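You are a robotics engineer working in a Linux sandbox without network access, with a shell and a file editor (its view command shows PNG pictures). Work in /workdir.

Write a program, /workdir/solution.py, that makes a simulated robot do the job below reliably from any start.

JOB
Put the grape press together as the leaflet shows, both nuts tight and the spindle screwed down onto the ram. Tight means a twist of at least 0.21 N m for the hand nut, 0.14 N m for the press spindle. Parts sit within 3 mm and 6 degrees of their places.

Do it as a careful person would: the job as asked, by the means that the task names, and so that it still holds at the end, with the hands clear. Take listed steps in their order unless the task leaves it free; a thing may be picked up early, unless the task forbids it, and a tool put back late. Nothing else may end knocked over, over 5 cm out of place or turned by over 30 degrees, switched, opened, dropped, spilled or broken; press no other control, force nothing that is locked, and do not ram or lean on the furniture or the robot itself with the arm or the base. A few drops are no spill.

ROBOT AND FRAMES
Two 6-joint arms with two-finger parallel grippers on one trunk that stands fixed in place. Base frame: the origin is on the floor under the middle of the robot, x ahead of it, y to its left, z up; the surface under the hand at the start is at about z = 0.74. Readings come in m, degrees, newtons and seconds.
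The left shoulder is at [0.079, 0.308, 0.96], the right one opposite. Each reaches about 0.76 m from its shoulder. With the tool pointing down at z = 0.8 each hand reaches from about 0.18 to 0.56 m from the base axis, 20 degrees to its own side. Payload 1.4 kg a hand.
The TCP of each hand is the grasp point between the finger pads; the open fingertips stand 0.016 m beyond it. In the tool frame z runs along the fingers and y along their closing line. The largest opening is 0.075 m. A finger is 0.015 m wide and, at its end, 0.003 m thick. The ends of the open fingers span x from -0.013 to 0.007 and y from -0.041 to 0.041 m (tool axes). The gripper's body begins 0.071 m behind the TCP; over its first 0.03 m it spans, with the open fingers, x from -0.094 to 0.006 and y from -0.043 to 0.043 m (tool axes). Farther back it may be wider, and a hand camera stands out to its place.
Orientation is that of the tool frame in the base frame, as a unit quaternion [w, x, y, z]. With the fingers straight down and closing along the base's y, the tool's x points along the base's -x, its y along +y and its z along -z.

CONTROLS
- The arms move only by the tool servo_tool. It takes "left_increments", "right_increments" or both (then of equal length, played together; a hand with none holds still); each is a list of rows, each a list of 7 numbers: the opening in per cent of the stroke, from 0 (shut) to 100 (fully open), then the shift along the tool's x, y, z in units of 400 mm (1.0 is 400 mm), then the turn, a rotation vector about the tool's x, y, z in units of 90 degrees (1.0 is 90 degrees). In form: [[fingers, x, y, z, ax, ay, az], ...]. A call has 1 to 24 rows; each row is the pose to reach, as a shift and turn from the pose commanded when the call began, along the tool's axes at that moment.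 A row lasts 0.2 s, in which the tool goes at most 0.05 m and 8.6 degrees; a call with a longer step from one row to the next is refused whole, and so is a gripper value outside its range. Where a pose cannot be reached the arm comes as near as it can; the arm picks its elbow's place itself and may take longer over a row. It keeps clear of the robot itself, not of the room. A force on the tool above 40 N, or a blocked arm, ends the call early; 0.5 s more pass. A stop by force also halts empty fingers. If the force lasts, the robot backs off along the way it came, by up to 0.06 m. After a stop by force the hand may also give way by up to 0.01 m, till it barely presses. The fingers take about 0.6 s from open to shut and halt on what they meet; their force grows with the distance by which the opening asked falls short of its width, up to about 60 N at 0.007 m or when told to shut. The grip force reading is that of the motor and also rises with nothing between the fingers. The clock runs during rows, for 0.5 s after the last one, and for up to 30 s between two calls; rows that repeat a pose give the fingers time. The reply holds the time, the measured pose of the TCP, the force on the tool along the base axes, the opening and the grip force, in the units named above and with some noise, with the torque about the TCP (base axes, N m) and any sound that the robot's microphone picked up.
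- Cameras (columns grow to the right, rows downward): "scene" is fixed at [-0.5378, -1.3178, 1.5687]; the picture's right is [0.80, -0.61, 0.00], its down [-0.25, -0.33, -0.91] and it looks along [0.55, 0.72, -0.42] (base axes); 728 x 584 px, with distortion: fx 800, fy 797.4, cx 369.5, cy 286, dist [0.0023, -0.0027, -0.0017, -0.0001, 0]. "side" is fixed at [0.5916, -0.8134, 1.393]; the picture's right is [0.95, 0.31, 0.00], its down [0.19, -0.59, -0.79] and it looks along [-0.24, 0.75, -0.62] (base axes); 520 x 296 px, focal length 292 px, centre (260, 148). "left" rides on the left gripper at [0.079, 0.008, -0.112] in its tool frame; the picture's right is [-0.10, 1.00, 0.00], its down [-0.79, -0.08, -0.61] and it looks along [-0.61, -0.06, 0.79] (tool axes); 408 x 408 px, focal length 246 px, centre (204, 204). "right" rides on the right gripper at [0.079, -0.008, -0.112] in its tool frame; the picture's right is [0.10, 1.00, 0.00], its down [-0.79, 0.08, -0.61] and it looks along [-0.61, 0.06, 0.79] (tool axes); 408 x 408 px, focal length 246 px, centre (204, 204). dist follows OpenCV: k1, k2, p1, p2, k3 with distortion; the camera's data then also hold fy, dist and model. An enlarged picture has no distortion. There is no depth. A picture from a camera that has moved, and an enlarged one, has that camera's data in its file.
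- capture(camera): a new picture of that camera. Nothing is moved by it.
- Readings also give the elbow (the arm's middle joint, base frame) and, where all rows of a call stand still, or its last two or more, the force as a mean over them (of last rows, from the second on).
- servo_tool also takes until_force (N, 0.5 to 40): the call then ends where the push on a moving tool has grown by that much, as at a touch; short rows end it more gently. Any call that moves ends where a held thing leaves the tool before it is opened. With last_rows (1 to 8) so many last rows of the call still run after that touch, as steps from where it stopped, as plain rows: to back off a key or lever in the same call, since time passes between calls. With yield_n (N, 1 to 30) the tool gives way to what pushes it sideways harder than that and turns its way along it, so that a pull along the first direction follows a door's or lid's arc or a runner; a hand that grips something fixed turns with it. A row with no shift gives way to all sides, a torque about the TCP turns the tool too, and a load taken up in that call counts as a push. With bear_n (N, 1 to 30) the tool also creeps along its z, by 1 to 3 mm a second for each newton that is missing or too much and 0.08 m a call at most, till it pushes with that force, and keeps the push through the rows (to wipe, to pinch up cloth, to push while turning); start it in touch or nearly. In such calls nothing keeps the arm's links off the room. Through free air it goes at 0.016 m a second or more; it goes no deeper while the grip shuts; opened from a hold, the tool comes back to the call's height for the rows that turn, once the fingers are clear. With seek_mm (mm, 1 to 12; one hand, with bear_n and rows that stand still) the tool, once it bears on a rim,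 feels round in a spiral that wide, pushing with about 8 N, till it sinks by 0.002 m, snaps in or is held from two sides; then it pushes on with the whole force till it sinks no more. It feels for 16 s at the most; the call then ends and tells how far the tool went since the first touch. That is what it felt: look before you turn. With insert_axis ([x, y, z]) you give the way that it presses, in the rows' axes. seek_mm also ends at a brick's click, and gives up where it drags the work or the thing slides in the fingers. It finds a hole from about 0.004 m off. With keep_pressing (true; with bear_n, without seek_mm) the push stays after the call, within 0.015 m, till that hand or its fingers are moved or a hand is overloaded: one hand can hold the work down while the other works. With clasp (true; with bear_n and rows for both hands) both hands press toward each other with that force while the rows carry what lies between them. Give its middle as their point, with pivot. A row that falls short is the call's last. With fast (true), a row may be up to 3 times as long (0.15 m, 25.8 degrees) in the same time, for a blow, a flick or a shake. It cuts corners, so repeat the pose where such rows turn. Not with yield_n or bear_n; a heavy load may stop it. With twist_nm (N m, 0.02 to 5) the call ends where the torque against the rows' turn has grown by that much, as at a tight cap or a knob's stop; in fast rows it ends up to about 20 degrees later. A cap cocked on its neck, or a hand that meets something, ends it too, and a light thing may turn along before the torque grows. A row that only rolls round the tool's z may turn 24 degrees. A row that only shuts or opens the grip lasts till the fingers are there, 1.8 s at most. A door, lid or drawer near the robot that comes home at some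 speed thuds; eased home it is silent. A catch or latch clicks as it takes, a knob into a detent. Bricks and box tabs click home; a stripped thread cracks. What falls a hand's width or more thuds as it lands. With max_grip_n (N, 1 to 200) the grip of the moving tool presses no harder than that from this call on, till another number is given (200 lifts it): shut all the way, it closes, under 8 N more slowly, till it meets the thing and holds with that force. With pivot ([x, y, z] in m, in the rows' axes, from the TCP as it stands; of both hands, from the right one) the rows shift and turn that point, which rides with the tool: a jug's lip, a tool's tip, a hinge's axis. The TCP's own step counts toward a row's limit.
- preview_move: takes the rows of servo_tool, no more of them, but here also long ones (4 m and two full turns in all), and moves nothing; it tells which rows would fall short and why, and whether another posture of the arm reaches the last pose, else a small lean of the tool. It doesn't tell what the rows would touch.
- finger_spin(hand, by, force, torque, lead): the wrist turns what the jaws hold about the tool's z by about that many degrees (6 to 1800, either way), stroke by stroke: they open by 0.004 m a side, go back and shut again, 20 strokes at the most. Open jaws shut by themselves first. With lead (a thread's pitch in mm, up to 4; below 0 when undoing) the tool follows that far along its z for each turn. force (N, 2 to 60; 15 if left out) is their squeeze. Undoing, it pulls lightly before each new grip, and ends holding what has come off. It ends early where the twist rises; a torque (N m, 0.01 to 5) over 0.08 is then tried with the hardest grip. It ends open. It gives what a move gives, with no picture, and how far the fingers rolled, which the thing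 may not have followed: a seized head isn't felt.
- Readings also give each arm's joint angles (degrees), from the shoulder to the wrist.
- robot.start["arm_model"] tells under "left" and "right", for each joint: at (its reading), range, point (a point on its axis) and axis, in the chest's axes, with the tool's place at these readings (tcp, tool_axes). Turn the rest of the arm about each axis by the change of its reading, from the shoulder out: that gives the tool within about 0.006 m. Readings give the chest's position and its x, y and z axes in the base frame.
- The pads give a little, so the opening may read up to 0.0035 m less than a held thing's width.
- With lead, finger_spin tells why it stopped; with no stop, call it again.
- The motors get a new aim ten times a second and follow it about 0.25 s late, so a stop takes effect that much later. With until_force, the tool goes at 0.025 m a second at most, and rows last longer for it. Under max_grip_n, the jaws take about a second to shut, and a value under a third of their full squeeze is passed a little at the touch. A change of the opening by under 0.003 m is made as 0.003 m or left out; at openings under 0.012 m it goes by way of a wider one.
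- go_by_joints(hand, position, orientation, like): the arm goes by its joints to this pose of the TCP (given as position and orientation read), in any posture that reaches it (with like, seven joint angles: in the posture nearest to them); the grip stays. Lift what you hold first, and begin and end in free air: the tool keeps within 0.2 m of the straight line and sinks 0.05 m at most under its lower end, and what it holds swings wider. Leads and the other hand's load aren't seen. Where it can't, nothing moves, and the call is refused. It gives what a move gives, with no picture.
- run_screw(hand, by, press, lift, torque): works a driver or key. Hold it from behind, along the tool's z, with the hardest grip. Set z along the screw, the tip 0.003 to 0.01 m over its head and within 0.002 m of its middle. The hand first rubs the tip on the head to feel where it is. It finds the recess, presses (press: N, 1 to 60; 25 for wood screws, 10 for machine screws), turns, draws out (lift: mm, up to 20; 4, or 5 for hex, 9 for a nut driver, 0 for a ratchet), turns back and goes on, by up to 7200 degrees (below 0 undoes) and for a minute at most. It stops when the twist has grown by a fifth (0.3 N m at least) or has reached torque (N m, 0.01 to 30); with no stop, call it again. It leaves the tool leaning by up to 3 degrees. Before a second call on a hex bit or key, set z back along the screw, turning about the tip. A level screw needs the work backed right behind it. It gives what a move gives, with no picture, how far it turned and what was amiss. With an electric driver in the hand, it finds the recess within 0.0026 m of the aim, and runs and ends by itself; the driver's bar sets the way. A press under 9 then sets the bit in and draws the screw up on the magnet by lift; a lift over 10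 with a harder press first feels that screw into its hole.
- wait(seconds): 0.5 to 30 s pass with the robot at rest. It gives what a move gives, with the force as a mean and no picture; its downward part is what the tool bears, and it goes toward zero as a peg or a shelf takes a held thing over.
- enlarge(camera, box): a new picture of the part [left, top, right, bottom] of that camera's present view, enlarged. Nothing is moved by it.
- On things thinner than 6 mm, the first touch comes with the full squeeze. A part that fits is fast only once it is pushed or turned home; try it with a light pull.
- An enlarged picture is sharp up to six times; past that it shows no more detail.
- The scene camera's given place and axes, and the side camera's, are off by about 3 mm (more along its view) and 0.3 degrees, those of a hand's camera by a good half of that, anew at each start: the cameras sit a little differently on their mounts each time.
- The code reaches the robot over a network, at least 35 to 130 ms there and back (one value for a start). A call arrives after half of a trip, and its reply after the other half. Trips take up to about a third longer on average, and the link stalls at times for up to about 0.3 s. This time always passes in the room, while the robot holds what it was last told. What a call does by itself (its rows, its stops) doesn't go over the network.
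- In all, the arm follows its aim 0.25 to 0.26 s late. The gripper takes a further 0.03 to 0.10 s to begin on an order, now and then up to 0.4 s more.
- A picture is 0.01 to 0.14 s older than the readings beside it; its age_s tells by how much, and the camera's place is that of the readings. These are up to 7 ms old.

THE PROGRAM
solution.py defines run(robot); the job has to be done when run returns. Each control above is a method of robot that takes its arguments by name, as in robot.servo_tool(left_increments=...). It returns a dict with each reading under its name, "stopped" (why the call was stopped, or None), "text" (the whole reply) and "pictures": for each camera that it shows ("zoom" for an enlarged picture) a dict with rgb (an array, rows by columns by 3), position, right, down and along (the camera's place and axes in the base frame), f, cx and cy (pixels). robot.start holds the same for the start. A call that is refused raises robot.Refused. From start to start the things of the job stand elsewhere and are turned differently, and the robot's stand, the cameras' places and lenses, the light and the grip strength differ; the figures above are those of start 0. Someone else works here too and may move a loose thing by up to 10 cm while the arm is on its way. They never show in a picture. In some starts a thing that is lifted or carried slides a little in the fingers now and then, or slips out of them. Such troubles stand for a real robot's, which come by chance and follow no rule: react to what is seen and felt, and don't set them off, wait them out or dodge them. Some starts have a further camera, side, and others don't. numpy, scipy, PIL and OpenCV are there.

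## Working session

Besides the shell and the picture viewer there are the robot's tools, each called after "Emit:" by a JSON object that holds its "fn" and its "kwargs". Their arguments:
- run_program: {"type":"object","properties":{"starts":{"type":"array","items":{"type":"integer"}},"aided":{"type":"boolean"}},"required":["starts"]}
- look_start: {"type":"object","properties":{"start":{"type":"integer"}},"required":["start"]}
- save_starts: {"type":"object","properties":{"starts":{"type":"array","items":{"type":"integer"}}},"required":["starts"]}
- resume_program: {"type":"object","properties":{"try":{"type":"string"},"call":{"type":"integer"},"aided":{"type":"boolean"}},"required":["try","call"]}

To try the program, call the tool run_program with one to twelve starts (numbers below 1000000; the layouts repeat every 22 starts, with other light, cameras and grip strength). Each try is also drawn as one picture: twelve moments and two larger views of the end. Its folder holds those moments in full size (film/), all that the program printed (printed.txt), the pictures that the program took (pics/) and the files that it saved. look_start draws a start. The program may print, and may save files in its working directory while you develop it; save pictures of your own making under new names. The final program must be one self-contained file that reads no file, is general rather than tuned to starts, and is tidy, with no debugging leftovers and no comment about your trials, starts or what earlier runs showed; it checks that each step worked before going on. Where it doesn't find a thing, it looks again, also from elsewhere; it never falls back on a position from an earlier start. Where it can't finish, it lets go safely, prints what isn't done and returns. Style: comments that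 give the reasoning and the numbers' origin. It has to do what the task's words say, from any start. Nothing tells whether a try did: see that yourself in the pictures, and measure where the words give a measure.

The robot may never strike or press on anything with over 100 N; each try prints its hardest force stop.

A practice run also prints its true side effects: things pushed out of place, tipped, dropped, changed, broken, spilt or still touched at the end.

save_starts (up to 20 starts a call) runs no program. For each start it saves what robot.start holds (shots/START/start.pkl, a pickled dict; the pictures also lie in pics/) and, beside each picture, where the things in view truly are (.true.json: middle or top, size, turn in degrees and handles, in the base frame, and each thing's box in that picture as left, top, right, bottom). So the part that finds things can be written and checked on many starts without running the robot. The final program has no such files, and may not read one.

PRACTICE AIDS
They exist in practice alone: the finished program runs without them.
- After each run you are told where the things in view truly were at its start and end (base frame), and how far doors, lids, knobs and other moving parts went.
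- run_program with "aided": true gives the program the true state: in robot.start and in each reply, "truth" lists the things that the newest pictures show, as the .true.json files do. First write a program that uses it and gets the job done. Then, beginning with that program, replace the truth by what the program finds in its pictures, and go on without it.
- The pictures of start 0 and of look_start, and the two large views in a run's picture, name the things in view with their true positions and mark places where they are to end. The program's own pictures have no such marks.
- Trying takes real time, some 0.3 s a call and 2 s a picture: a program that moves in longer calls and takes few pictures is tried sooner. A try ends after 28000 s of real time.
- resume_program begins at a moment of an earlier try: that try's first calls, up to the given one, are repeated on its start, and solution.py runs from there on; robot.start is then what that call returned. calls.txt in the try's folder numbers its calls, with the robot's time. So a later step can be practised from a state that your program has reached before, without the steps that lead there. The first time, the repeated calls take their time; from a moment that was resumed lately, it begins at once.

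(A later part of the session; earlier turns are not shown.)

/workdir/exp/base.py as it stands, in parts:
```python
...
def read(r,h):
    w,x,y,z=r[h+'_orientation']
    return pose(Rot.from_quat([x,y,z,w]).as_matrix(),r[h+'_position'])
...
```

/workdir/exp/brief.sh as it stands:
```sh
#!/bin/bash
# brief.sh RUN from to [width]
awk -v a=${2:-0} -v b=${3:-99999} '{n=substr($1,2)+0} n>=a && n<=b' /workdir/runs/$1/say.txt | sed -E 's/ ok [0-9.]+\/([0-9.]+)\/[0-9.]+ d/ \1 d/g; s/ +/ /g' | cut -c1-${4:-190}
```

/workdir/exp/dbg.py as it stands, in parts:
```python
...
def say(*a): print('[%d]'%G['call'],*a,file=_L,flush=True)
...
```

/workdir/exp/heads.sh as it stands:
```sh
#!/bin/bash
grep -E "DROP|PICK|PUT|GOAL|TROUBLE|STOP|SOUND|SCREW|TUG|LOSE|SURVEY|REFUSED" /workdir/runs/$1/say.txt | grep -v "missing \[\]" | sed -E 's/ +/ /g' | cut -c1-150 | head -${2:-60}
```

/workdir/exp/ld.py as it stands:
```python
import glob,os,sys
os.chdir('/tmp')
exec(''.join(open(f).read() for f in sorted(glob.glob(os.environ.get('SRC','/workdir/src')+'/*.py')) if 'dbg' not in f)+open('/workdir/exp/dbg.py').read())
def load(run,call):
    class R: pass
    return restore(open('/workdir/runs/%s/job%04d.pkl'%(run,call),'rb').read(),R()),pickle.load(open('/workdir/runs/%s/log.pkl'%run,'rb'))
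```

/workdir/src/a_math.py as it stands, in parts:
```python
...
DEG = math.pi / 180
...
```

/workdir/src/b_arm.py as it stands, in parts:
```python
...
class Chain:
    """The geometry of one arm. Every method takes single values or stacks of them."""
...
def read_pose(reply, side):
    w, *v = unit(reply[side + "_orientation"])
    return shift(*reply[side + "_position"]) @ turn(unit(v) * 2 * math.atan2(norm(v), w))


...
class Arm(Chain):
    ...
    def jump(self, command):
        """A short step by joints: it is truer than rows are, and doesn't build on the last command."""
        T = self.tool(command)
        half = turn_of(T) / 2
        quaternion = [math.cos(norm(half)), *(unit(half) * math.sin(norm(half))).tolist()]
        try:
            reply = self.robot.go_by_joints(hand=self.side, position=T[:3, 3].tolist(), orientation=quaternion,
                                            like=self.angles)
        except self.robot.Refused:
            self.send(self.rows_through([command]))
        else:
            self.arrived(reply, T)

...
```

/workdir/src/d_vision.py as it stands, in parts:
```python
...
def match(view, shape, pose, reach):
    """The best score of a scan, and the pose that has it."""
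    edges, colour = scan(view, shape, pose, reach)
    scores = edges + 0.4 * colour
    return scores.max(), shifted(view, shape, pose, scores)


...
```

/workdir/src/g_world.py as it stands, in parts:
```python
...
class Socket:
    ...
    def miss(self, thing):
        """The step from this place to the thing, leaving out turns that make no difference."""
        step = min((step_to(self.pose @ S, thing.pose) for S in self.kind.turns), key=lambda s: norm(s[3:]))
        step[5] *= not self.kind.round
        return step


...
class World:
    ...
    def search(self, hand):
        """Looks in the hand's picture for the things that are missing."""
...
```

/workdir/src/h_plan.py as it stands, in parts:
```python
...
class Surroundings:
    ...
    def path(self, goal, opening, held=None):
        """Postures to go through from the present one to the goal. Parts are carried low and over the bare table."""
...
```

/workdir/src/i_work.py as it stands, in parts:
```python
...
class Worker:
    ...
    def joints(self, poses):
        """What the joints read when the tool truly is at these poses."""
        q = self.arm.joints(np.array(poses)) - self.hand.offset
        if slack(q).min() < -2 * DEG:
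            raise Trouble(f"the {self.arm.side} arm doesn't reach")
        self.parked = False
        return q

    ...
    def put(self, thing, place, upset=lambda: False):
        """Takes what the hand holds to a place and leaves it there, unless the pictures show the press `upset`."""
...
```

```bash
cd /workdir; cat >> exp/seat.py <<'E'
    if len(sys.argv)==2:
        for k,h in hist.items():
            last=None; o=[]
            for c,v in h:
                if last is None or np.abs(v-last)[:2].max()>1.15: o.append('[%d] %s'%(c,' '.join('%.1f'%x for x in v))); last=v
            print(k,' '.join(o))
E
python3 exp/seat.py 035_start5; python3 exp/seat.py 033_start18; python3 exp/seat.py 035_start16; sed -n 200,290p src/c_shapes.py
```

```text
035_start5 dish[1351] 0.2 0.1 | half+[1351] -0.4 0.2 0.0 | half-[1351] 0.1 2.2 0.0 | ram[1351] 1.4 1.0
dish [158] 1.0 -1.0 [299] 5.6 2.3 [389] 3.2 -0.3 [399] 1.2 -0.0
half+ [217] 0.8 1.1 0.0 [299] 3.7 0.6 -3.0 [399] 0.4 -0.9 0.0 [491] -0.2 1.2 0.0
half- [281] 0.7 -0.9 0.0 [345] 1.0 1.0 0.0
ram [583] 0.2 0.1 [590] 2.5 1.8 [627] 0.4 1.1
033_start18 dish[1167] -2.5 -0.3 | half-[1167] -0.8 1.1 -1.0 | half+[1167] -0.6 -0.9 0.0 | ram[1167] -0.3 -0.1
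dish [74] 0.1 0.9 [219] -4.4 -2.8 [264] -3.8 -0.9 [323] -2.5 -0.3
half- [136] -0.2 -0.1 0.0 [219] -4.1 -5.1 7.0 [244] -2.9 -4.5 6.0 [258] -2.2 -2.6 1.0 [329] -0.8 1.1 -1.0
half+ [197] 0.6 -0.3 -1.0 [271] -1.6 -0.6 0.0 [323] -0.3 0.0 -1.0 [795] 0.3 -1.3 0.0
ram [467] -0.3 -0.1
035_start16 dish[1289] -1.5 -1.0 | half+[1289] -1.9 -1.0 0.0 | half-[1289] -3.0 -1.5 0.0 | ram[1289] 0.5 -0.7
dish [99] -1.7 -0.1
half+ [167] -2.1 -0.0 0.0
half- [223] -2.4 0.7 0.0 [415] -3.0 -1.5 0.0
ram [545] 0.1 1.3 [557] 0.5 -0.7
    s.arc(Z * 17, 52, IN, UP)
    s.arc(Z * DISH_FLOOR, 52, IN, IN)
    s.ring(STEEL, 0, 0, 0, 52, 0, DISH_FLOOR - 0.5)
    return s.done()


def sieve_shape():
    """The four circles on which the dish's holes lie."""
    s = Shape(0.8)
    for k in range(1, 5):
        s.hole(0, 0, DISH_FLOOR, k * SIEVE_STEP)
    s.ring(STEEL, 0, 0, 52, 55, 0, 17)
    return s.done()


def half_shape():
    """The origin is the basket's axis; nine staves bulge toward +x, with two hoops and two eyes."""
    s = Shape(4)
    for middle in range(-80, 81, 20):
        for radius, face in ((65.2, OUT), (57.3, IN)):
            s.arc(0 * Z, radius, face, DOWN, middle - 8.6, middle + 8.6)
            s.arc(Z * 85, radius, face, UP, middle - 8.6, middle + 8.6)
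    for sign in (-1, 1):
        out = radial(sign * 88.8)
        end = sign * np.cross(Z, out)
        s.line(out * 57.3, out * 57.3 + Z * 85, -out, end)
        s.line(out * 65.2, out * 65.2 + Z * 85, out, end)
        s.line(out * 57.3 + Z * 85, out * 65.2 + Z * 85, Z, end)
    s.ring(WOOD, 0, 0, 57.3, 65.2, 0, 85, from_x=1.7)
    for bottom, top in ((15.8, 28.8), (63.9, 76.9)):
        s.arc(Z * bottom, 66.3, OUT, DOWN, -88, 88)
        s.arc(Z * top, 66.3, OUT, UP, -88, 88)
        s.ring(STEEL, 0, 0, 65, 66.3, bottom, top, from_x=1.7)
    for y in (-EYE_Y, EYE_Y):
        s.cylinder(STEEL, EYE_X, y, 8.6, 62, EYE_TOP)
        s.hole(EYE_X, y, EYE_TOP, 5.7)
    return s.done()


def staple_shape():
    s = Shape(1.5)
    s.box(BRASS, (-15.9, -5.9, LEG), (15.9, 5.9, 37.9), bevel=2.2)
    for x in (-EYE_X, EYE_X):
        s.cylinder(STEEL, x, 0, 2.65, 3, LEG, ends=())
        s.ring(STEEL, x, 0, 0, 1.5, 0, 3)
    return s.done()


def ram_shape():
    s = Shape(3)
    s.cylinder(WOOD, 0, 0, 48.6, 0.8, 15.1)
    s.cylinder(WOOD, 0, 0, 15, 15.1, 94, ends=(DOWN,))
    s.cylinder(STEEL, 0, 0, 16, 94, RAM_HEIGHT - 1)
    s.arc(Z * RAM_HEIGHT, 15, (1, 1), UP)
    return s.done()


def tube_shape():
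    s = Shape(2)
    s.cylinder(STEEL, 0, 0, 9.5, 0, TUBE_LENGTH, bore=6)
    s.hole(0, 0, TUBE_LENGTH, 6.7)
    s.hole(0, 0, 0, 6.7, DOWN)
    return s.done()


def bar_shape():
    s = Shape(3)
    s.box(RED, (-118, -15, 0), (118, 15, BAR_HEIGHT))
    for x, radius in ((-ROD_X, 6), (0, 6.85), (ROD_X, 6)):
        s.hole(x, 0, BAR_HEIGHT, radius)
        s.hole(x, 0, 0, radius, DOWN)
    return s.done()


def nut_shape():
    s = Shape(1.5)
    s.knob(8, 16, 3.8, 0.3, 5.2, 16.2)
    s.ring(BLACK, 0, 0, 0, 14, 15, NUT_HEIGHT - 0.2)
    s.arc(Z * NUT_HEIGHT, 14.3, OUT, UP, bevel=0.1)
    s.cylinder(BLACK, 0, 0, 8.4, 0, 5.2, ends=(DOWN,))
    s.hole(0, 0, NUT_HEIGHT, 4.3)
    s.hole(0, 0, 0, 4.3, DOWN)
    return s.done()


def spindle_shape():
    s = Shape(2, finest=1500)
    s.knob(6, 25.9, 13, 0.1, 68.5, 80.9)
    s.ring(BLACK, 0, 0, 0, 20, 67.2, SPINDLE_LENGTH)
    s.cylinder(BLACK, 0, 0, 9.9, 60.5, 66.6, ends=(DOWN,))
    s.cylinder(STEEL, 0, 0, 5.8, 4, 60.5, ends=())
```

```bash
cd /workdir; exp/heads.sh 035_start6 40 | cut -c1-110; exp/brief.sh 035_start6 120 240 150 | grep -E "lower|creep|miss|PUT|held" | sed -E 's/study.*miss/miss/' | head -50
```

```text
[53] GOAL strainer dish
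[53] PICK left strainer dish at [304.4 453. 748.5] cost 0.0 t=123
[71] PUT left strainer dish pan [490. 236.6 752.1] t=152
[72] STOP stopped in row 13 (left hand): the held thing left the tool; the commanded pose is now the measured 
[72] SOUND ['heard: thud']
[72] TROUBLE the left arm was stopped: stopped in row 13 (left hand): the held thing left the tool; the comman
[74] LOSE strainer dish [359.4 345.6 885.2]
[74] SURVEY missing ['strainer dish']
[74] GOAL strainer dish
[78] PICK left strainer dish at [351. 369.1 756.1] cost 0.0 t=164
[90] PUT left strainer dish pan [489.7 235.2 752.1] t=190
[120] PICK left strainer dish at [494.8 233.8 760.8] cost 0.0 t=221
[137] PUT left strainer dish pan [490.3 234.7 752.2] t=244
[170] PICK left strainer dish at [494.9 235. 760.8] cost 0.0 t=283
[189] PUT left strainer dish pan [490.6 234.5 752.2] t=308
[228] GOAL basket half
[228] PICK left basket half at [546.1 454.9 782.3] cost 0.3 t=349
[243] PUT left basket half None [529.3 443.1 740. ] t=370
[263] PICK left basket half at [499.6 458.8 781.8] cost 0.9 t=394
[280] PUT left basket half pan [490.8 232.9 752.4] t=422
[326] GOAL basket half
[326] PICK left basket half at [564.9 622.7 782.4] cost 0.7 t=468
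[343] PUT left basket half pan [491. 233.3 752.5] t=488
[344] STOP stopped in row 5 (left hand): the held thing left the tool; the commanded pose is now the measured 
[344] TROUBLE the left arm was stopped: stopped in row 5 (left hand): the held thing left the tool; the comman
[346] LOSE basket half [568.2 591.6 872.6]
[346] SURVEY missing ['basket half']
[346] GOAL basket half
[350] PICK left basket half at [489.7 655.6 771.9] cost 2.6 t=496
[367] PUT left basket half pan [490.8 233.3 752.5] t=546
[407] GOAL staple
[408] PICK right staple at [ 369.7 -260.6 758.6] cost 0.5 t=599
[426] PUT right staple parts holder [ 534.9 -119.4 758. ] t=616
[460] PICK left staple at [ 534.9 -116.7 776.7] cost 0.5 t=660
[482] PUT left staple pan [568.3 240. 808.3] t=688
[516] GOAL staple
[518] PICK right staple at [ 494.8 -240.6 758.7] cost 0.6 t=728
[535] PUT right staple parts holder [ 534.5 -118.2 758. ] t=749
[575] PICK left staple at [ 533.7 -119.3 776.6] cost 0.5 t=795
[591] PUT left staple pan [414.5 225.6 808.3] t=818
[137] held (2.7 -0.4 0.4|0.1 0.2 0.0) open 2.5 tilt 2
[137] PUT left strainer dish pan [490.3 234.7 752.2] t=244
[143] miss(0.7 -2.0 87.4|-0.1 0.4 -0.0) err[-0. 0.1 -1.1] t0
[146] miss(0.9 0.7 24.2|0.2 0.4 -0.0) err[-0.1 -0.3 -1.3] t1
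[150] creep [-0. -0. 14.] 4 lag 0.6 (0.9 -0.6 0.6|0.0 0.2 -0.0)
[152] miss(1.1 1.5 11.5|-0.1 -0.0 -0.0) err[-0. -0.5 -1. ] t0
[155] creep [-0. -0. 9.] 3 lag -0.3 (0.3 -0.3 -0.3|0.0 -0.0 -0.0)
[157] miss(0.9 0.1 1.5|-0.0 -0.1 -0.0) err[-0.1 0.1 -1. ] t0
[164] creep [-0. -0. 3.] 1 lag 3.3 (3.8 0.4 3.3|-0.1 -0.7 0.1)
[164] lower True (3.8 0.4 2.3|-0.1 -0.7 0.1)
[169] miss(-0.1 4.3 0.4|-0.1 0.1 -0.0) err[-0.4 0.2 -0.1] t0
[189] held (3.5 -0.5 1.1|0.0 0.0 0.0) open 2.9 tilt 1
[189] PUT left strainer dish pan [490.6 234.5 752.2] t=308
[194] miss(-1.4 0.5 87.6|-0.2 0.1 0.0) err[ 0.1 0. -0.9] t0
[197] miss(-1.1 0.3 23.5|-0.2 0.1 0.0) err[-0.2 -0.2 -1. ] t0
[201] creep [-0. -0. 14.] 4 lag -3.2 (-2.0 0.9 -3.2|0.0 0.7 0.2)
[203] miss(2.3 0.4 7.4|0.3 -0.7 0.0) err[ 0.4 -0.2 -1.1] t1
[206] creep [-0. -0. 9.] 3 lag 1.0 (1.6 -0.2 1.1|0.1 -0.5 -0.3)
[208] miss(-2.3 -1.5 2.9|-0.2 0.4 0.0) err[-0.3 -0.4 -1.6] t1
[216] miss(1.2 0.2 0.1|0.1 -0.4 0.0) err[-0.4 -0.1 -1.4] t0
[222] creep [-0. -0. 3.] 1 lag 0.5 (0.5 -0.7 0.5|-0.1 -0.3 -0.1)
[222] lower True (0.5 -0.7 -0.5|-0.1 -0.3 -0.1)
[227] miss(0.6 0.1 -0.2|-0.2 -0.3 0.0) err[-0. 0.4 -0.7] t0
[228] SURVEY missing []
[228] SURVEY missing []
[228] SURVEY missing []
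```

```bash
cd /workdir; exp/brief.sh 035_start6 155 170 150 | grep -E "settle"; exp/brief.sh 035_start6 105 120 150 | sed -E 's/study.*miss/miss/'; cat exp/calls.py; python3 exp/calls.py 035_start16 left 276 300 150 | head -40; exp/brief.sh 035_start16 250 305 130 | sed -E 's/study.*miss/miss/' | head -30
```

```text
[163] settle (-0.2 0.9 0.5|0.1 -0.0 0.1) 6 (1.5 -0.3 2.0|-0.0 -0.2 -0.1)
[107] creep [-0. 0. 9.] 3 lag -0.1 (0.8 0.8 -0.1|0.0 -0.2 0.1)
[109] miss(0.4 -1.3 1.9|-0.1 -0.3 0.0) err[ 0.1 -0.3 -1.6] t1
[113] settle (-0.8 1.1 0.1|-0.0 0.3 0.1) 4 (-0.1 -0.1 1.2|0.0 0.2 0.2)
[114] creep [-0. 0. 3.] 1 lag 2.1 (1.2 -0.2 2.1|0.1 -0.3 0.0)
[114] lower True (1.2 -0.2 1.1|0.1 -0.3 0.0)
[119] miss(3.7 -2.2 0.5|0.2 0.2 0.0) err[-0.1 -0.8 0. ] t0
[120] PICK left strainer dish at [494.8 233.8 760.8] cost 0.0 t=221
# calls.py RUN side from to
import sys; a=sys.argv[1:]
exec(open('/workdir/exp/ld.py').read())
L=pickle.load(open('/workdir/runs/%s/log.pkl'%a[0],'rb')); side=a[1]; ch=Chain(side,[0,0,.96])
calls=[l.split() for l in open('/workdir/runs/%s/calls.txt'%a[0])]
ref=[int(l[1:l.index(']')]) for l in open('/workdir/runs/%s/say.txt'%a[0]) if 'REFUSED' in l]
nums=[n for n in range(1,len(L)+len(ref)+1) if n not in ref]
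for i,(n,k,r) in zip(nums,L):
    if int(a[2])<=i<=int(a[3]) and side+'_position' in r:
        print(i,n[:5],np.array(r[side+'_position'])*1000,np.array(r[side+'_ft_force']),ch.joints(read_pose(r,side))/DEG,'%.1f'%(r[side+'_opening']*1000),' '.join(l for l in r['text'].splitlines() if ':' not in l or len(l)>70)[:int(a[4]) if len(a)>4 else 110])
278 go_by [ 150.4  474.3 1029.1] [ 0.3 -0.4 -0.2] [ 61.9 -14.3 104.8  80.   -1.   -0.6] 20.5 
279 go_by [ 150.4  474.3 1029.1] [-0.2  0.   0.7] [ 61.9 -14.3 104.8  80.   -1.   -0.6] 20.5 
280 go_by [ 150.4  474.3 1029.1] [1.6 0.5 0.2] [ 61.9 -14.3 104.8  80.   -1.   -0.6] 20.5 
281 go_by [ 150.4  474.2 1029.1] [ 0.7 -0.3  0.2] [ 61.9 -14.3 104.9  80.   -1.   -0.6] 20.5 
282 go_by [ 150.4  474.2 1029.1] [-0.3 -0.6  0. ] [ 61.9 -14.3 104.9  80.   -1.   -0.6] 20.5 
283 go_by [ 150.4  474.2 1029.1] [-0.2  0.   0.2] [ 61.9 -14.3 104.9  80.   -1.   -0.6] 20.5 
286 go_by [ 150.4  474.2 1029.1] [0.1 0.3 0.4] [ 61.9 -14.3 104.9  80.   -1.   -0.6] 20.5 
287 go_by [ 150.3  474.2 1029.1] [ 0.7 -0.1  0.7] [ 61.9 -14.3 104.9  80.   -1.   -0.6] 20.5 
288 go_by [ 150.3  474.2 1029. ] [0.4 0.5 0.5] [ 61.9 -14.3 104.9  80.   -1.   -0.6] 20.5 
289 go_by [ 150.3  474.2 1029. ] [0.2 0.1 0.3] [ 61.9 -14.3 104.9  80.   -1.   -0.6] 20.5 
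290 go_by [ 150.2  474.2 1028.7] [0.8 0.  0. ] [ 61.9 -14.3 105.   80.   -1.   -0.6] 20.5 
291 go_by [ 150.2  474.2 1028.7] [0.8 0.4 0.9] [ 61.9 -14.3 105.   80.   -1.   -0.6] 20.5 
294 go_by [ 150.2  474.2 1028.7] [ 0.5 -0.1  1.2] [ 61.9 -14.3 105.   80.   -1.   -0.6] 20.5 
295 go_by [ 150.2  474.2 1028.7] [-0.1  0.6  0.4] [ 61.9 -14.3 105.   80.   -1.   -0.6] 20.5 
296 go_by [ 150.2  474.2 1028.7] [-0.5  1.3  0.3] [ 61.9 -14.3 105.   80.   -1.   -0.6] 20.5 
297 go_by [ 150.2  474.2 1028.7] [-0.6  0.   1.5] [ 61.9 -14.3 105.   80.   -1.   -0.6] 20.5 
298 go_by [ 150.2  474.2 1028.7] [ 0.6  0.3 -0.3] [ 61.9 -14.3 105.   80.   -1.   -0.6] 20.5 
299 go_by [ 150.2  474.2 1028.7] [ 0.4 -0.4  0.3] [ 61.9 -14.3 105.   80.   -1.   -0.6] 20.5 
300 go_by [ 150.2  474.1 1028.7] [ 0.1 -0.6 -0.5] [ 61.9 -14.3 105.   80.   -1.   -0.6] 20.5 
[251] settle (1.8 -1.4 1.8|-0.2 -0.4 -0.3) 6 (1.0 0.1 0.6|-0.2 -0.4 -0.1)
[255] study stap 1.00 d0.3, z:stap 1.00 d0.1 tilt0
[255] held (-14.7 0.1 13.5|114.7 0.4 137.9) open 31.2 tilt 40
[255] PUT right staple pan [491.4 138.8 808.2] t=421
[259] travel 4 (0.6 -0.5 -0.7|-0.2 -0.2 0.0)
[261] miss(-0.5 13.3 50.2|0.3 0.9 0.2) err[ 0.3 0.8 -1.2] t2
[262] settle (0.2 1.3 0.5|0.1 0.1 0.0) 0 (0.2 1.3 0.5|0.1 0.1 0.0)
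[264] miss(-0.2 0.9 33.0|-0.4 0.3 0.2) err[ 0.3 0.8 -0.4] t1
[267] creep [0. 0. 8.] 3 lag -1.1 (2.0 1.7 -1.1|-0.0 -0.1 0.2)
[269] miss(-0.0 -0.9 21.7|-0.1 0.1 0.4) err[ 0.5 0.8 -0.7] t2
[275] settle (-0.2 -0.8 3.3|-0.1 0.1 -0.4) 6 (-1.2 -0.8 -4.1|-0.1 0.4 -0.0)
[277] miss(-1.3 -2.3 30.7|-0.6 0.6 0.0) err[ 0.8 0.9 -0.7] t2
[283] settle (-1.2 -1.7 -5.6|-0.5 0.7 -0.0) 6 (0.1 0.6 2.6|0.1 -0.1 -0.1)
[285] miss(0.7 0.1 22.1|-0.1 -0.0 0.1) err[ 0.6 0.9 -0.3] t3
[291] settle (0.7 0.1 2.9|-0.1 -0.0 -0.1) 6 (0.9 0.3 4.9|0.2 -0.4 0.1)
[293] miss(1.2 1.4 20.3|0.5 -0.3 -0.1) err[ 1. 1. -1.1] t3
[299] settle (1.2 0.8 4.6|0.4 -0.4 0.1) 6 (0.8 -0.4 0.6|0.1 -0.1 -0.1)
[301] creep [ 0. 0. 10.8] 2 lag 9.7 (0.1 0.5 9.7|0.3 -0.3 0.0)
[301] lower False (0.2 0.5 23.9|0.3 -0.3 0.0)
[302] TROUBLE the right arm doesn't reach
[305] SURVEY missing []
[305] GOAL staple
[305] PUT right staple None [ 342.8 -442.8 740.2] t=470
```

```bash
cd /workdir; cat > exp/steps.py <<'E'
# steps.py RUN side from to : commanded and reached joints of go_by_joints calls
import sys; a=sys.argv[1:]
exec(open('/workdir/exp/ld.py').read())
np.set_printoptions(precision=2)
L=pickle.load(open('/workdir/runs/%s/log.pkl'%a[0],'rb')); side=a[1]; ch=Chain(side,[0,0,.96])
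ref=[int(l[1:l.index(']')]) for l in open('/workdir/runs/%s/say.txt'%a[0]) if 'REFUSED' in l]
nums=[n for n in range(1,len(L)+len(ref)+1) if n not in ref]; q0=None; t=0
for i,(n,k,r) in zip(nums,L):
    if int(a[2])<=i<=int(a[3]) and side+'_position' in r:
        q=ch.joints(read_pose(r,side))/DEG
        if q0 is None: q0=q; print(q)
        if n=='go_by_joints':
            c=ch.joints(read_pose({side+'_position':k['position'],side+'_orientation':k['orientation']},side))/DEG
            print(i,'%.1fs'%(r['time_s']-t),'cmd',(c-q0)[:4],'got',(q-q0)[:4],'z %.1f'%(r[side+'_position'][2]*1000),'Fz %.0f'%r[side+'_ft_force'][2])
        t=r['time_s']
E
python3 exp/steps.py 035_start16 right 264 301
```

```text
[ 41.56  65.22  30.87  50.75 -23.03 -30.63]
265 440.4s cmd [ 0.22  1.16 -1.65  0.78] got [0. 0. 0. 0.] z 886.2 Fz -1
266 0.8s cmd [ 0.22  1.5  -1.56 -0.37] got [-0.03  1.44 -2.05  0.32] z 883.5 Fz -1
267 0.8s cmd [ 0.19 -0.56  0.78 -1.67] got [-0.    2.11 -2.5   0.66] z 878.8 Fz -1
270 1.3s cmd [ 0.19  0.   -1.09  0.11] got [ 0.    0.22 -0.15 -0.14] z 884.9 Fz -0
271 0.8s cmd [ 0.32  1.27 -1.46  0.25] got [ 0.1   1.57 -3.08  1.49] z 886.2 Fz 0
272 0.8s cmd [ 0.32 -0.59  0.7  -1.15] got [ 0.09  0.71  0.86 -0.76] z 875.1 Fz -1
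273 0.8s cmd [ 0.3   0.53 -0.52 -0.33] got [ 0.03  0.05  1.5  -1.04] z 878.4 Fz -1
274 0.8s cmd [ 0.31  0.95 -1.45  0.17] got [ 0.07  0.25  0.   -0.34] z 884.3 Fz -1
275 0.8s cmd [ 0.3   1.16 -1.66  0.31] got [ 0.13  1.17 -2.19  0.92] z 885.8 Fz -1
278 1.2s cmd [-0.06  1.88 -1.91  1.21] got [ 0.02  1.48 -1.74  1.48] z 879.0 Fz -1
279 0.8s cmd [ 0.37  1.94 -2.72  0.57] got [ 0.14  2.01 -2.84  1.08] z 880.8 Fz -1
280 0.8s cmd [ 0.37  0.38 -1.73  1.14] got [ 0.18  1.89 -2.28  1.37] z 878.1 Fz -1
281 0.8s cmd [ 0.04  0.23 -1.67  0.63] got [ 0.07  1.17 -1.17  0.88] z 879.7 Fz -1
282 0.9s cmd [ 0.38  1.85 -2.66  1.15] got [ 0.21  1.49 -1.36  0.61] z 877.9 Fz 0
283 0.7s cmd [ 0.06  1.91 -2.99  1.42] got [ 0.07  1.52 -1.41  0.76] z 877.8 Fz 0
286 1.3s cmd [ 0.14  2.61 -4.74  2.54] got [ 0.12  1.62 -3.21  1.89] z 885.4 Fz -1
287 0.8s cmd [ 0.4   2.84 -4.89  2.65] got [ 0.19  2.11 -3.81  2.31] z 883.4 Fz -1
288 0.8s cmd [ 0.4   2.9  -3.94  2.04] got [ 0.22  2.01 -3.54  2.05] z 883.1 Fz 0
289 0.8s cmd [ 0.13  3.02 -4.85  2.64] got [ 0.13  2.33 -4.17  2.54] z 882.8 Fz -1
290 0.8s cmd [ 0.41  3.02 -3.87  2.02] got [ 0.17  2.95 -4.33  2.37] z 877.8 Fz -1
291 0.8s cmd [ 0.4   1.43 -3.56  1.95] got [ 0.2   2.32 -2.69  1.58] z 875.7 Fz -0
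294 1.3s cmd [ 0.21  1.43 -4.8   2.72] got [ 0.14  2.28 -7.31  4.21] z 899.4 Fz -1
295 0.8s cmd [ 0.49  1.43 -3.13  1.77] got [ 0.28  1.27 -1.35  0.98] z 879.3 Fz 0
296 0.8s cmd [ 0.23  2.98 -4.14  2.44] got [ 0.17  2.23 -3.37  2.15] z 879.9 Fz -0
297 0.8s cmd [ 0.48  2.99 -4.28  2.49] got [ 0.3   2.06 -2.93  1.89] z 879.3 Fz -0
298 0.8s cmd [ 0.24  3.09 -4.59  2.67] got [ 0.17  2.13 -2.95  1.92] z 878.7 Fz 0
299 0.8s cmd [ 0.47  3.14 -4.87  2.79] got [ 0.3   2.54 -4.18  2.64] z 880.7 Fz -1
300 0.8s cmd [ 0.25  1.   -2.55  1.07] got [ 0.24  1.87 -1.86  1.21] z 875.9 Fz -1
301 0.8s cmd [ 0.26  0.64 -1.14 -0.15] got [ 0.26  0.97 -0.75  0.15] z 880.2 Fz -0
```

```bash
cd /workdir; cat > /tmp/el.py <<'E'
exec(open('/workdir/exp/ld.py').read())
import re
rows=[]
for run in sorted(os.listdir('/workdir/runs')):
    if not re.match(r'0(2[4-9]|3\d)_start',run) or not os.path.exists('/workdir/runs/%s/log.pkl'%run): continue
    L=pickle.load(open('/workdir/runs/%s/log.pkl'%run,'rb')); S=open('/workdir/runs/%s/say.txt'%run).read().splitlines()
    if int(S[0][1:S[0].index(']')])>80: continue
    ref=[int(l[1:l.index(']')]) for l in S if 'REFUSED' in l]
    nums=[n for n in range(1,len(L)+len(ref)+1) if n not in ref]; D=dict(zip(nums,L))
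    for l in S:
        m=re.match(r'\[(\d+)\]\s+(settle|creep).*?\) (\d+) \((.*)\|',l) or re.match(r'\[(\d+)\]\s+(creep).*\] (\d+) lag \S+ \((.*)\|',l)
        if m and int(m[3])>0 and int(m[1]) in D and D[int(m[1])][0]=='go_by_joints':
            n,k,r=D[int(m[1])]; side=k['hand']; q=Chain(side,[0,0,.96]).joints(read_pose(r,side))/DEG; e=np.array(m[4].split(),float)
            rows.append((m[2]=='creep',q[2],int(m[3]),np.hypot(*e[:2]),abs(e[2])))
R=np.array(rows)
for kind in (0,1):
  for a,b in ((20,32),(32,37),(37,43),(43,50),(50,60),(60,75),(75,95),(95,120),(120,180)):
    s=R[(R[:,0]==kind)&(R[:,1]>=a)&(R[:,1]<b)]
    if len(s): print('creep' if kind else 'settle',a,b,len(s),'steps %.1f'%s[:,2].mean(),'xy %.1f/%.1f'%tuple(np.percentile(s[:,3],[50,90])),'z %.1f/%.1f'%tuple(np.percentile(s[:,4],[50,90])))
E
python3 /tmp/el.py
```

```text
settle 20 32 19 steps 4.3 xy 1.3/1.7 z 2.5/4.5
settle 32 37 15 steps 4.0 xy 0.8/1.5 z 2.1/2.8
settle 37 43 40 steps 2.8 xy 0.7/1.6 z 0.6/3.0
settle 43 50 72 steps 3.1 xy 0.8/1.6 z 1.1/3.5
settle 50 60 214 steps 2.8 xy 0.8/1.6 z 0.9/2.3
settle 60 75 344 steps 2.7 xy 0.7/1.6 z 0.8/2.1
settle 75 95 304 steps 2.5 xy 0.7/1.4 z 0.6/1.9
settle 95 120 211 steps 2.3 xy 0.7/1.4 z 0.5/1.5
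settle 120 180 259 steps 2.2 xy 0.7/1.3 z 0.7/1.8
creep 20 32 3 steps 2.7 xy 1.3/2.4 z 4.5/8.7
creep 32 37 16 steps 2.6 xy 0.8/1.9 z 3.2/18.6
creep 37 43 18 steps 2.6 xy 1.2/1.9 z 2.2/10.5
creep 43 50 38 steps 3.2 xy 0.9/1.9 z 2.2/22.1
creep 50 60 223 steps 2.9 xy 0.9/2.0 z 1.8/9.7
creep 60 75 362 steps 3.2 xy 0.9/2.3 z 1.4/21.5
creep 75 95 294 steps 3.1 xy 0.9/1.6 z 0.9/2.0
creep 95 120 207 steps 3.1 xy 0.8/1.7 z 0.8/2.1
creep 120 180 244 steps 3.2 xy 0.7/1.7 z 1.5/16.8
```

```bash
cd /workdir; cat > /tmp/lg.py <<'E'
exec(open('/workdir/exp/ld.py').read())
import re
rows=[]
for run in sorted(os.listdir('/workdir/runs')):
    if not re.match(r'0(2[5-9]|3\d)_start',run) or not os.path.exists('/workdir/runs/%s/log.pkl'%run): continue
    L=pickle.load(open('/workdir/runs/%s/log.pkl'%run,'rb')); S=open('/workdir/runs/%s/say.txt'%run).read().splitlines()
    if int(S[0][1:S[0].index(']')])>80: continue
    ref=[int(l[1:l.index(']')]) for l in S if 'REFUSED' in l]
    nums=[n for n in range(1,len(L)+len(ref)+1) if n not in ref]; D=dict(zip(nums,L)); put=None
    for i,l in enumerate(S):
        if ' PUT ' in l: put=l
        m=re.match(r'\[(\d+)\]\s+lower True \((.*)\|',l)
        if m and put and re.search('(dish|half|ram) pan',put):
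            c=int(m[1]); side=put.split()[2]; nxt=next((x for x in S[i+1:i+3] if 'miss(' in x),None)
            if not nxt or c+3 not in D: continue
            P=[np.array(D[k][2][side+'_position'])*1000 for k in (c-1,c,c+1,c+2) if k in D and side+'_position' in D[k][2]]
            if len(P)<4: continue
            after=np.array(re.search(r'miss\((.*?)\|',nxt)[1].split(),float); e=np.array(m[2].split(),float)
            rows.append((run,c,re.search('(dish|half|ram) pan',put)[1],np.hypot(*(P[1]-P[0])[:2]),np.hypot(*e[:2]),np.hypot(*(P[2]-P[1])[:2]),np.hypot(*(P[3]-P[2])[:2]),np.hypot(*after[:2]),e[2]))
for k in ('dish','half','ram'):
    A=np.array([r[3:] for r in rows if r[2]==k]); print(k,len(A),'lastcreep, err, relax, open, after, z');print(np.percentile(A,[50,75,90,100],axis=0).round(1))
for r in rows:
    if r[7]>2.2: print(r[0],r[1],r[2],np.round(r[3:],1))
E
python3 /tmp/lg.py
```

```text
dish 16 lastcreep, err, relax, open, after, z
[[1.2 0.8 0.4 0.4 1.  0. ]
 [1.5 1.  0.6 0.6 1.3 0.3]
 [1.6 1.1 1.1 1.1 1.6 0.6]
 [1.8 1.2 1.1 1.2 1.8 1.1]]
half 32 lastcreep, err, relax, open, after, z
[[1.4 1.  0.4 0.1 1.1 0.2]
 [1.8 1.4 0.8 0.4 1.8 0.8]
 [2.  1.6 1.5 0.8 2.1 1.2]
 [2.9 2.3 2.3 2.  2.3 2.2]]
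ram 12 lastcreep, err, relax, open, after, z
[[1.6 1.6 0.6 0.2 2.1 1.2]
 [1.9 1.9 1.  0.3 2.8 1.4]
 [2.  2.1 1.4 0.3 3.5 1.7]
 [3.  3.1 1.4 0.7 3.6 2.2]]
025_start2 506 half [1.8 1.4 0.3 1.  2.3 0.8]
025_start9 478 ram [1.7 2.  0.4 0.2 3.5 1.4]
027_start11 347 ram [ 1.9  1.9  0.6  0.3  3.6 -0.1]
027_start12 402 ram [1.7 1.8 0.9 0.2 2.5 2.2]
033_start18 268 half [1.6 1.4 0.3 1.  2.3 0.2]
035_start5 278 half [1.1 1.  0.4 0.1 2.3 0.2]
035_start5 587 ram [2.1 2.1 0.4 0.7 3.5 0.5]
```

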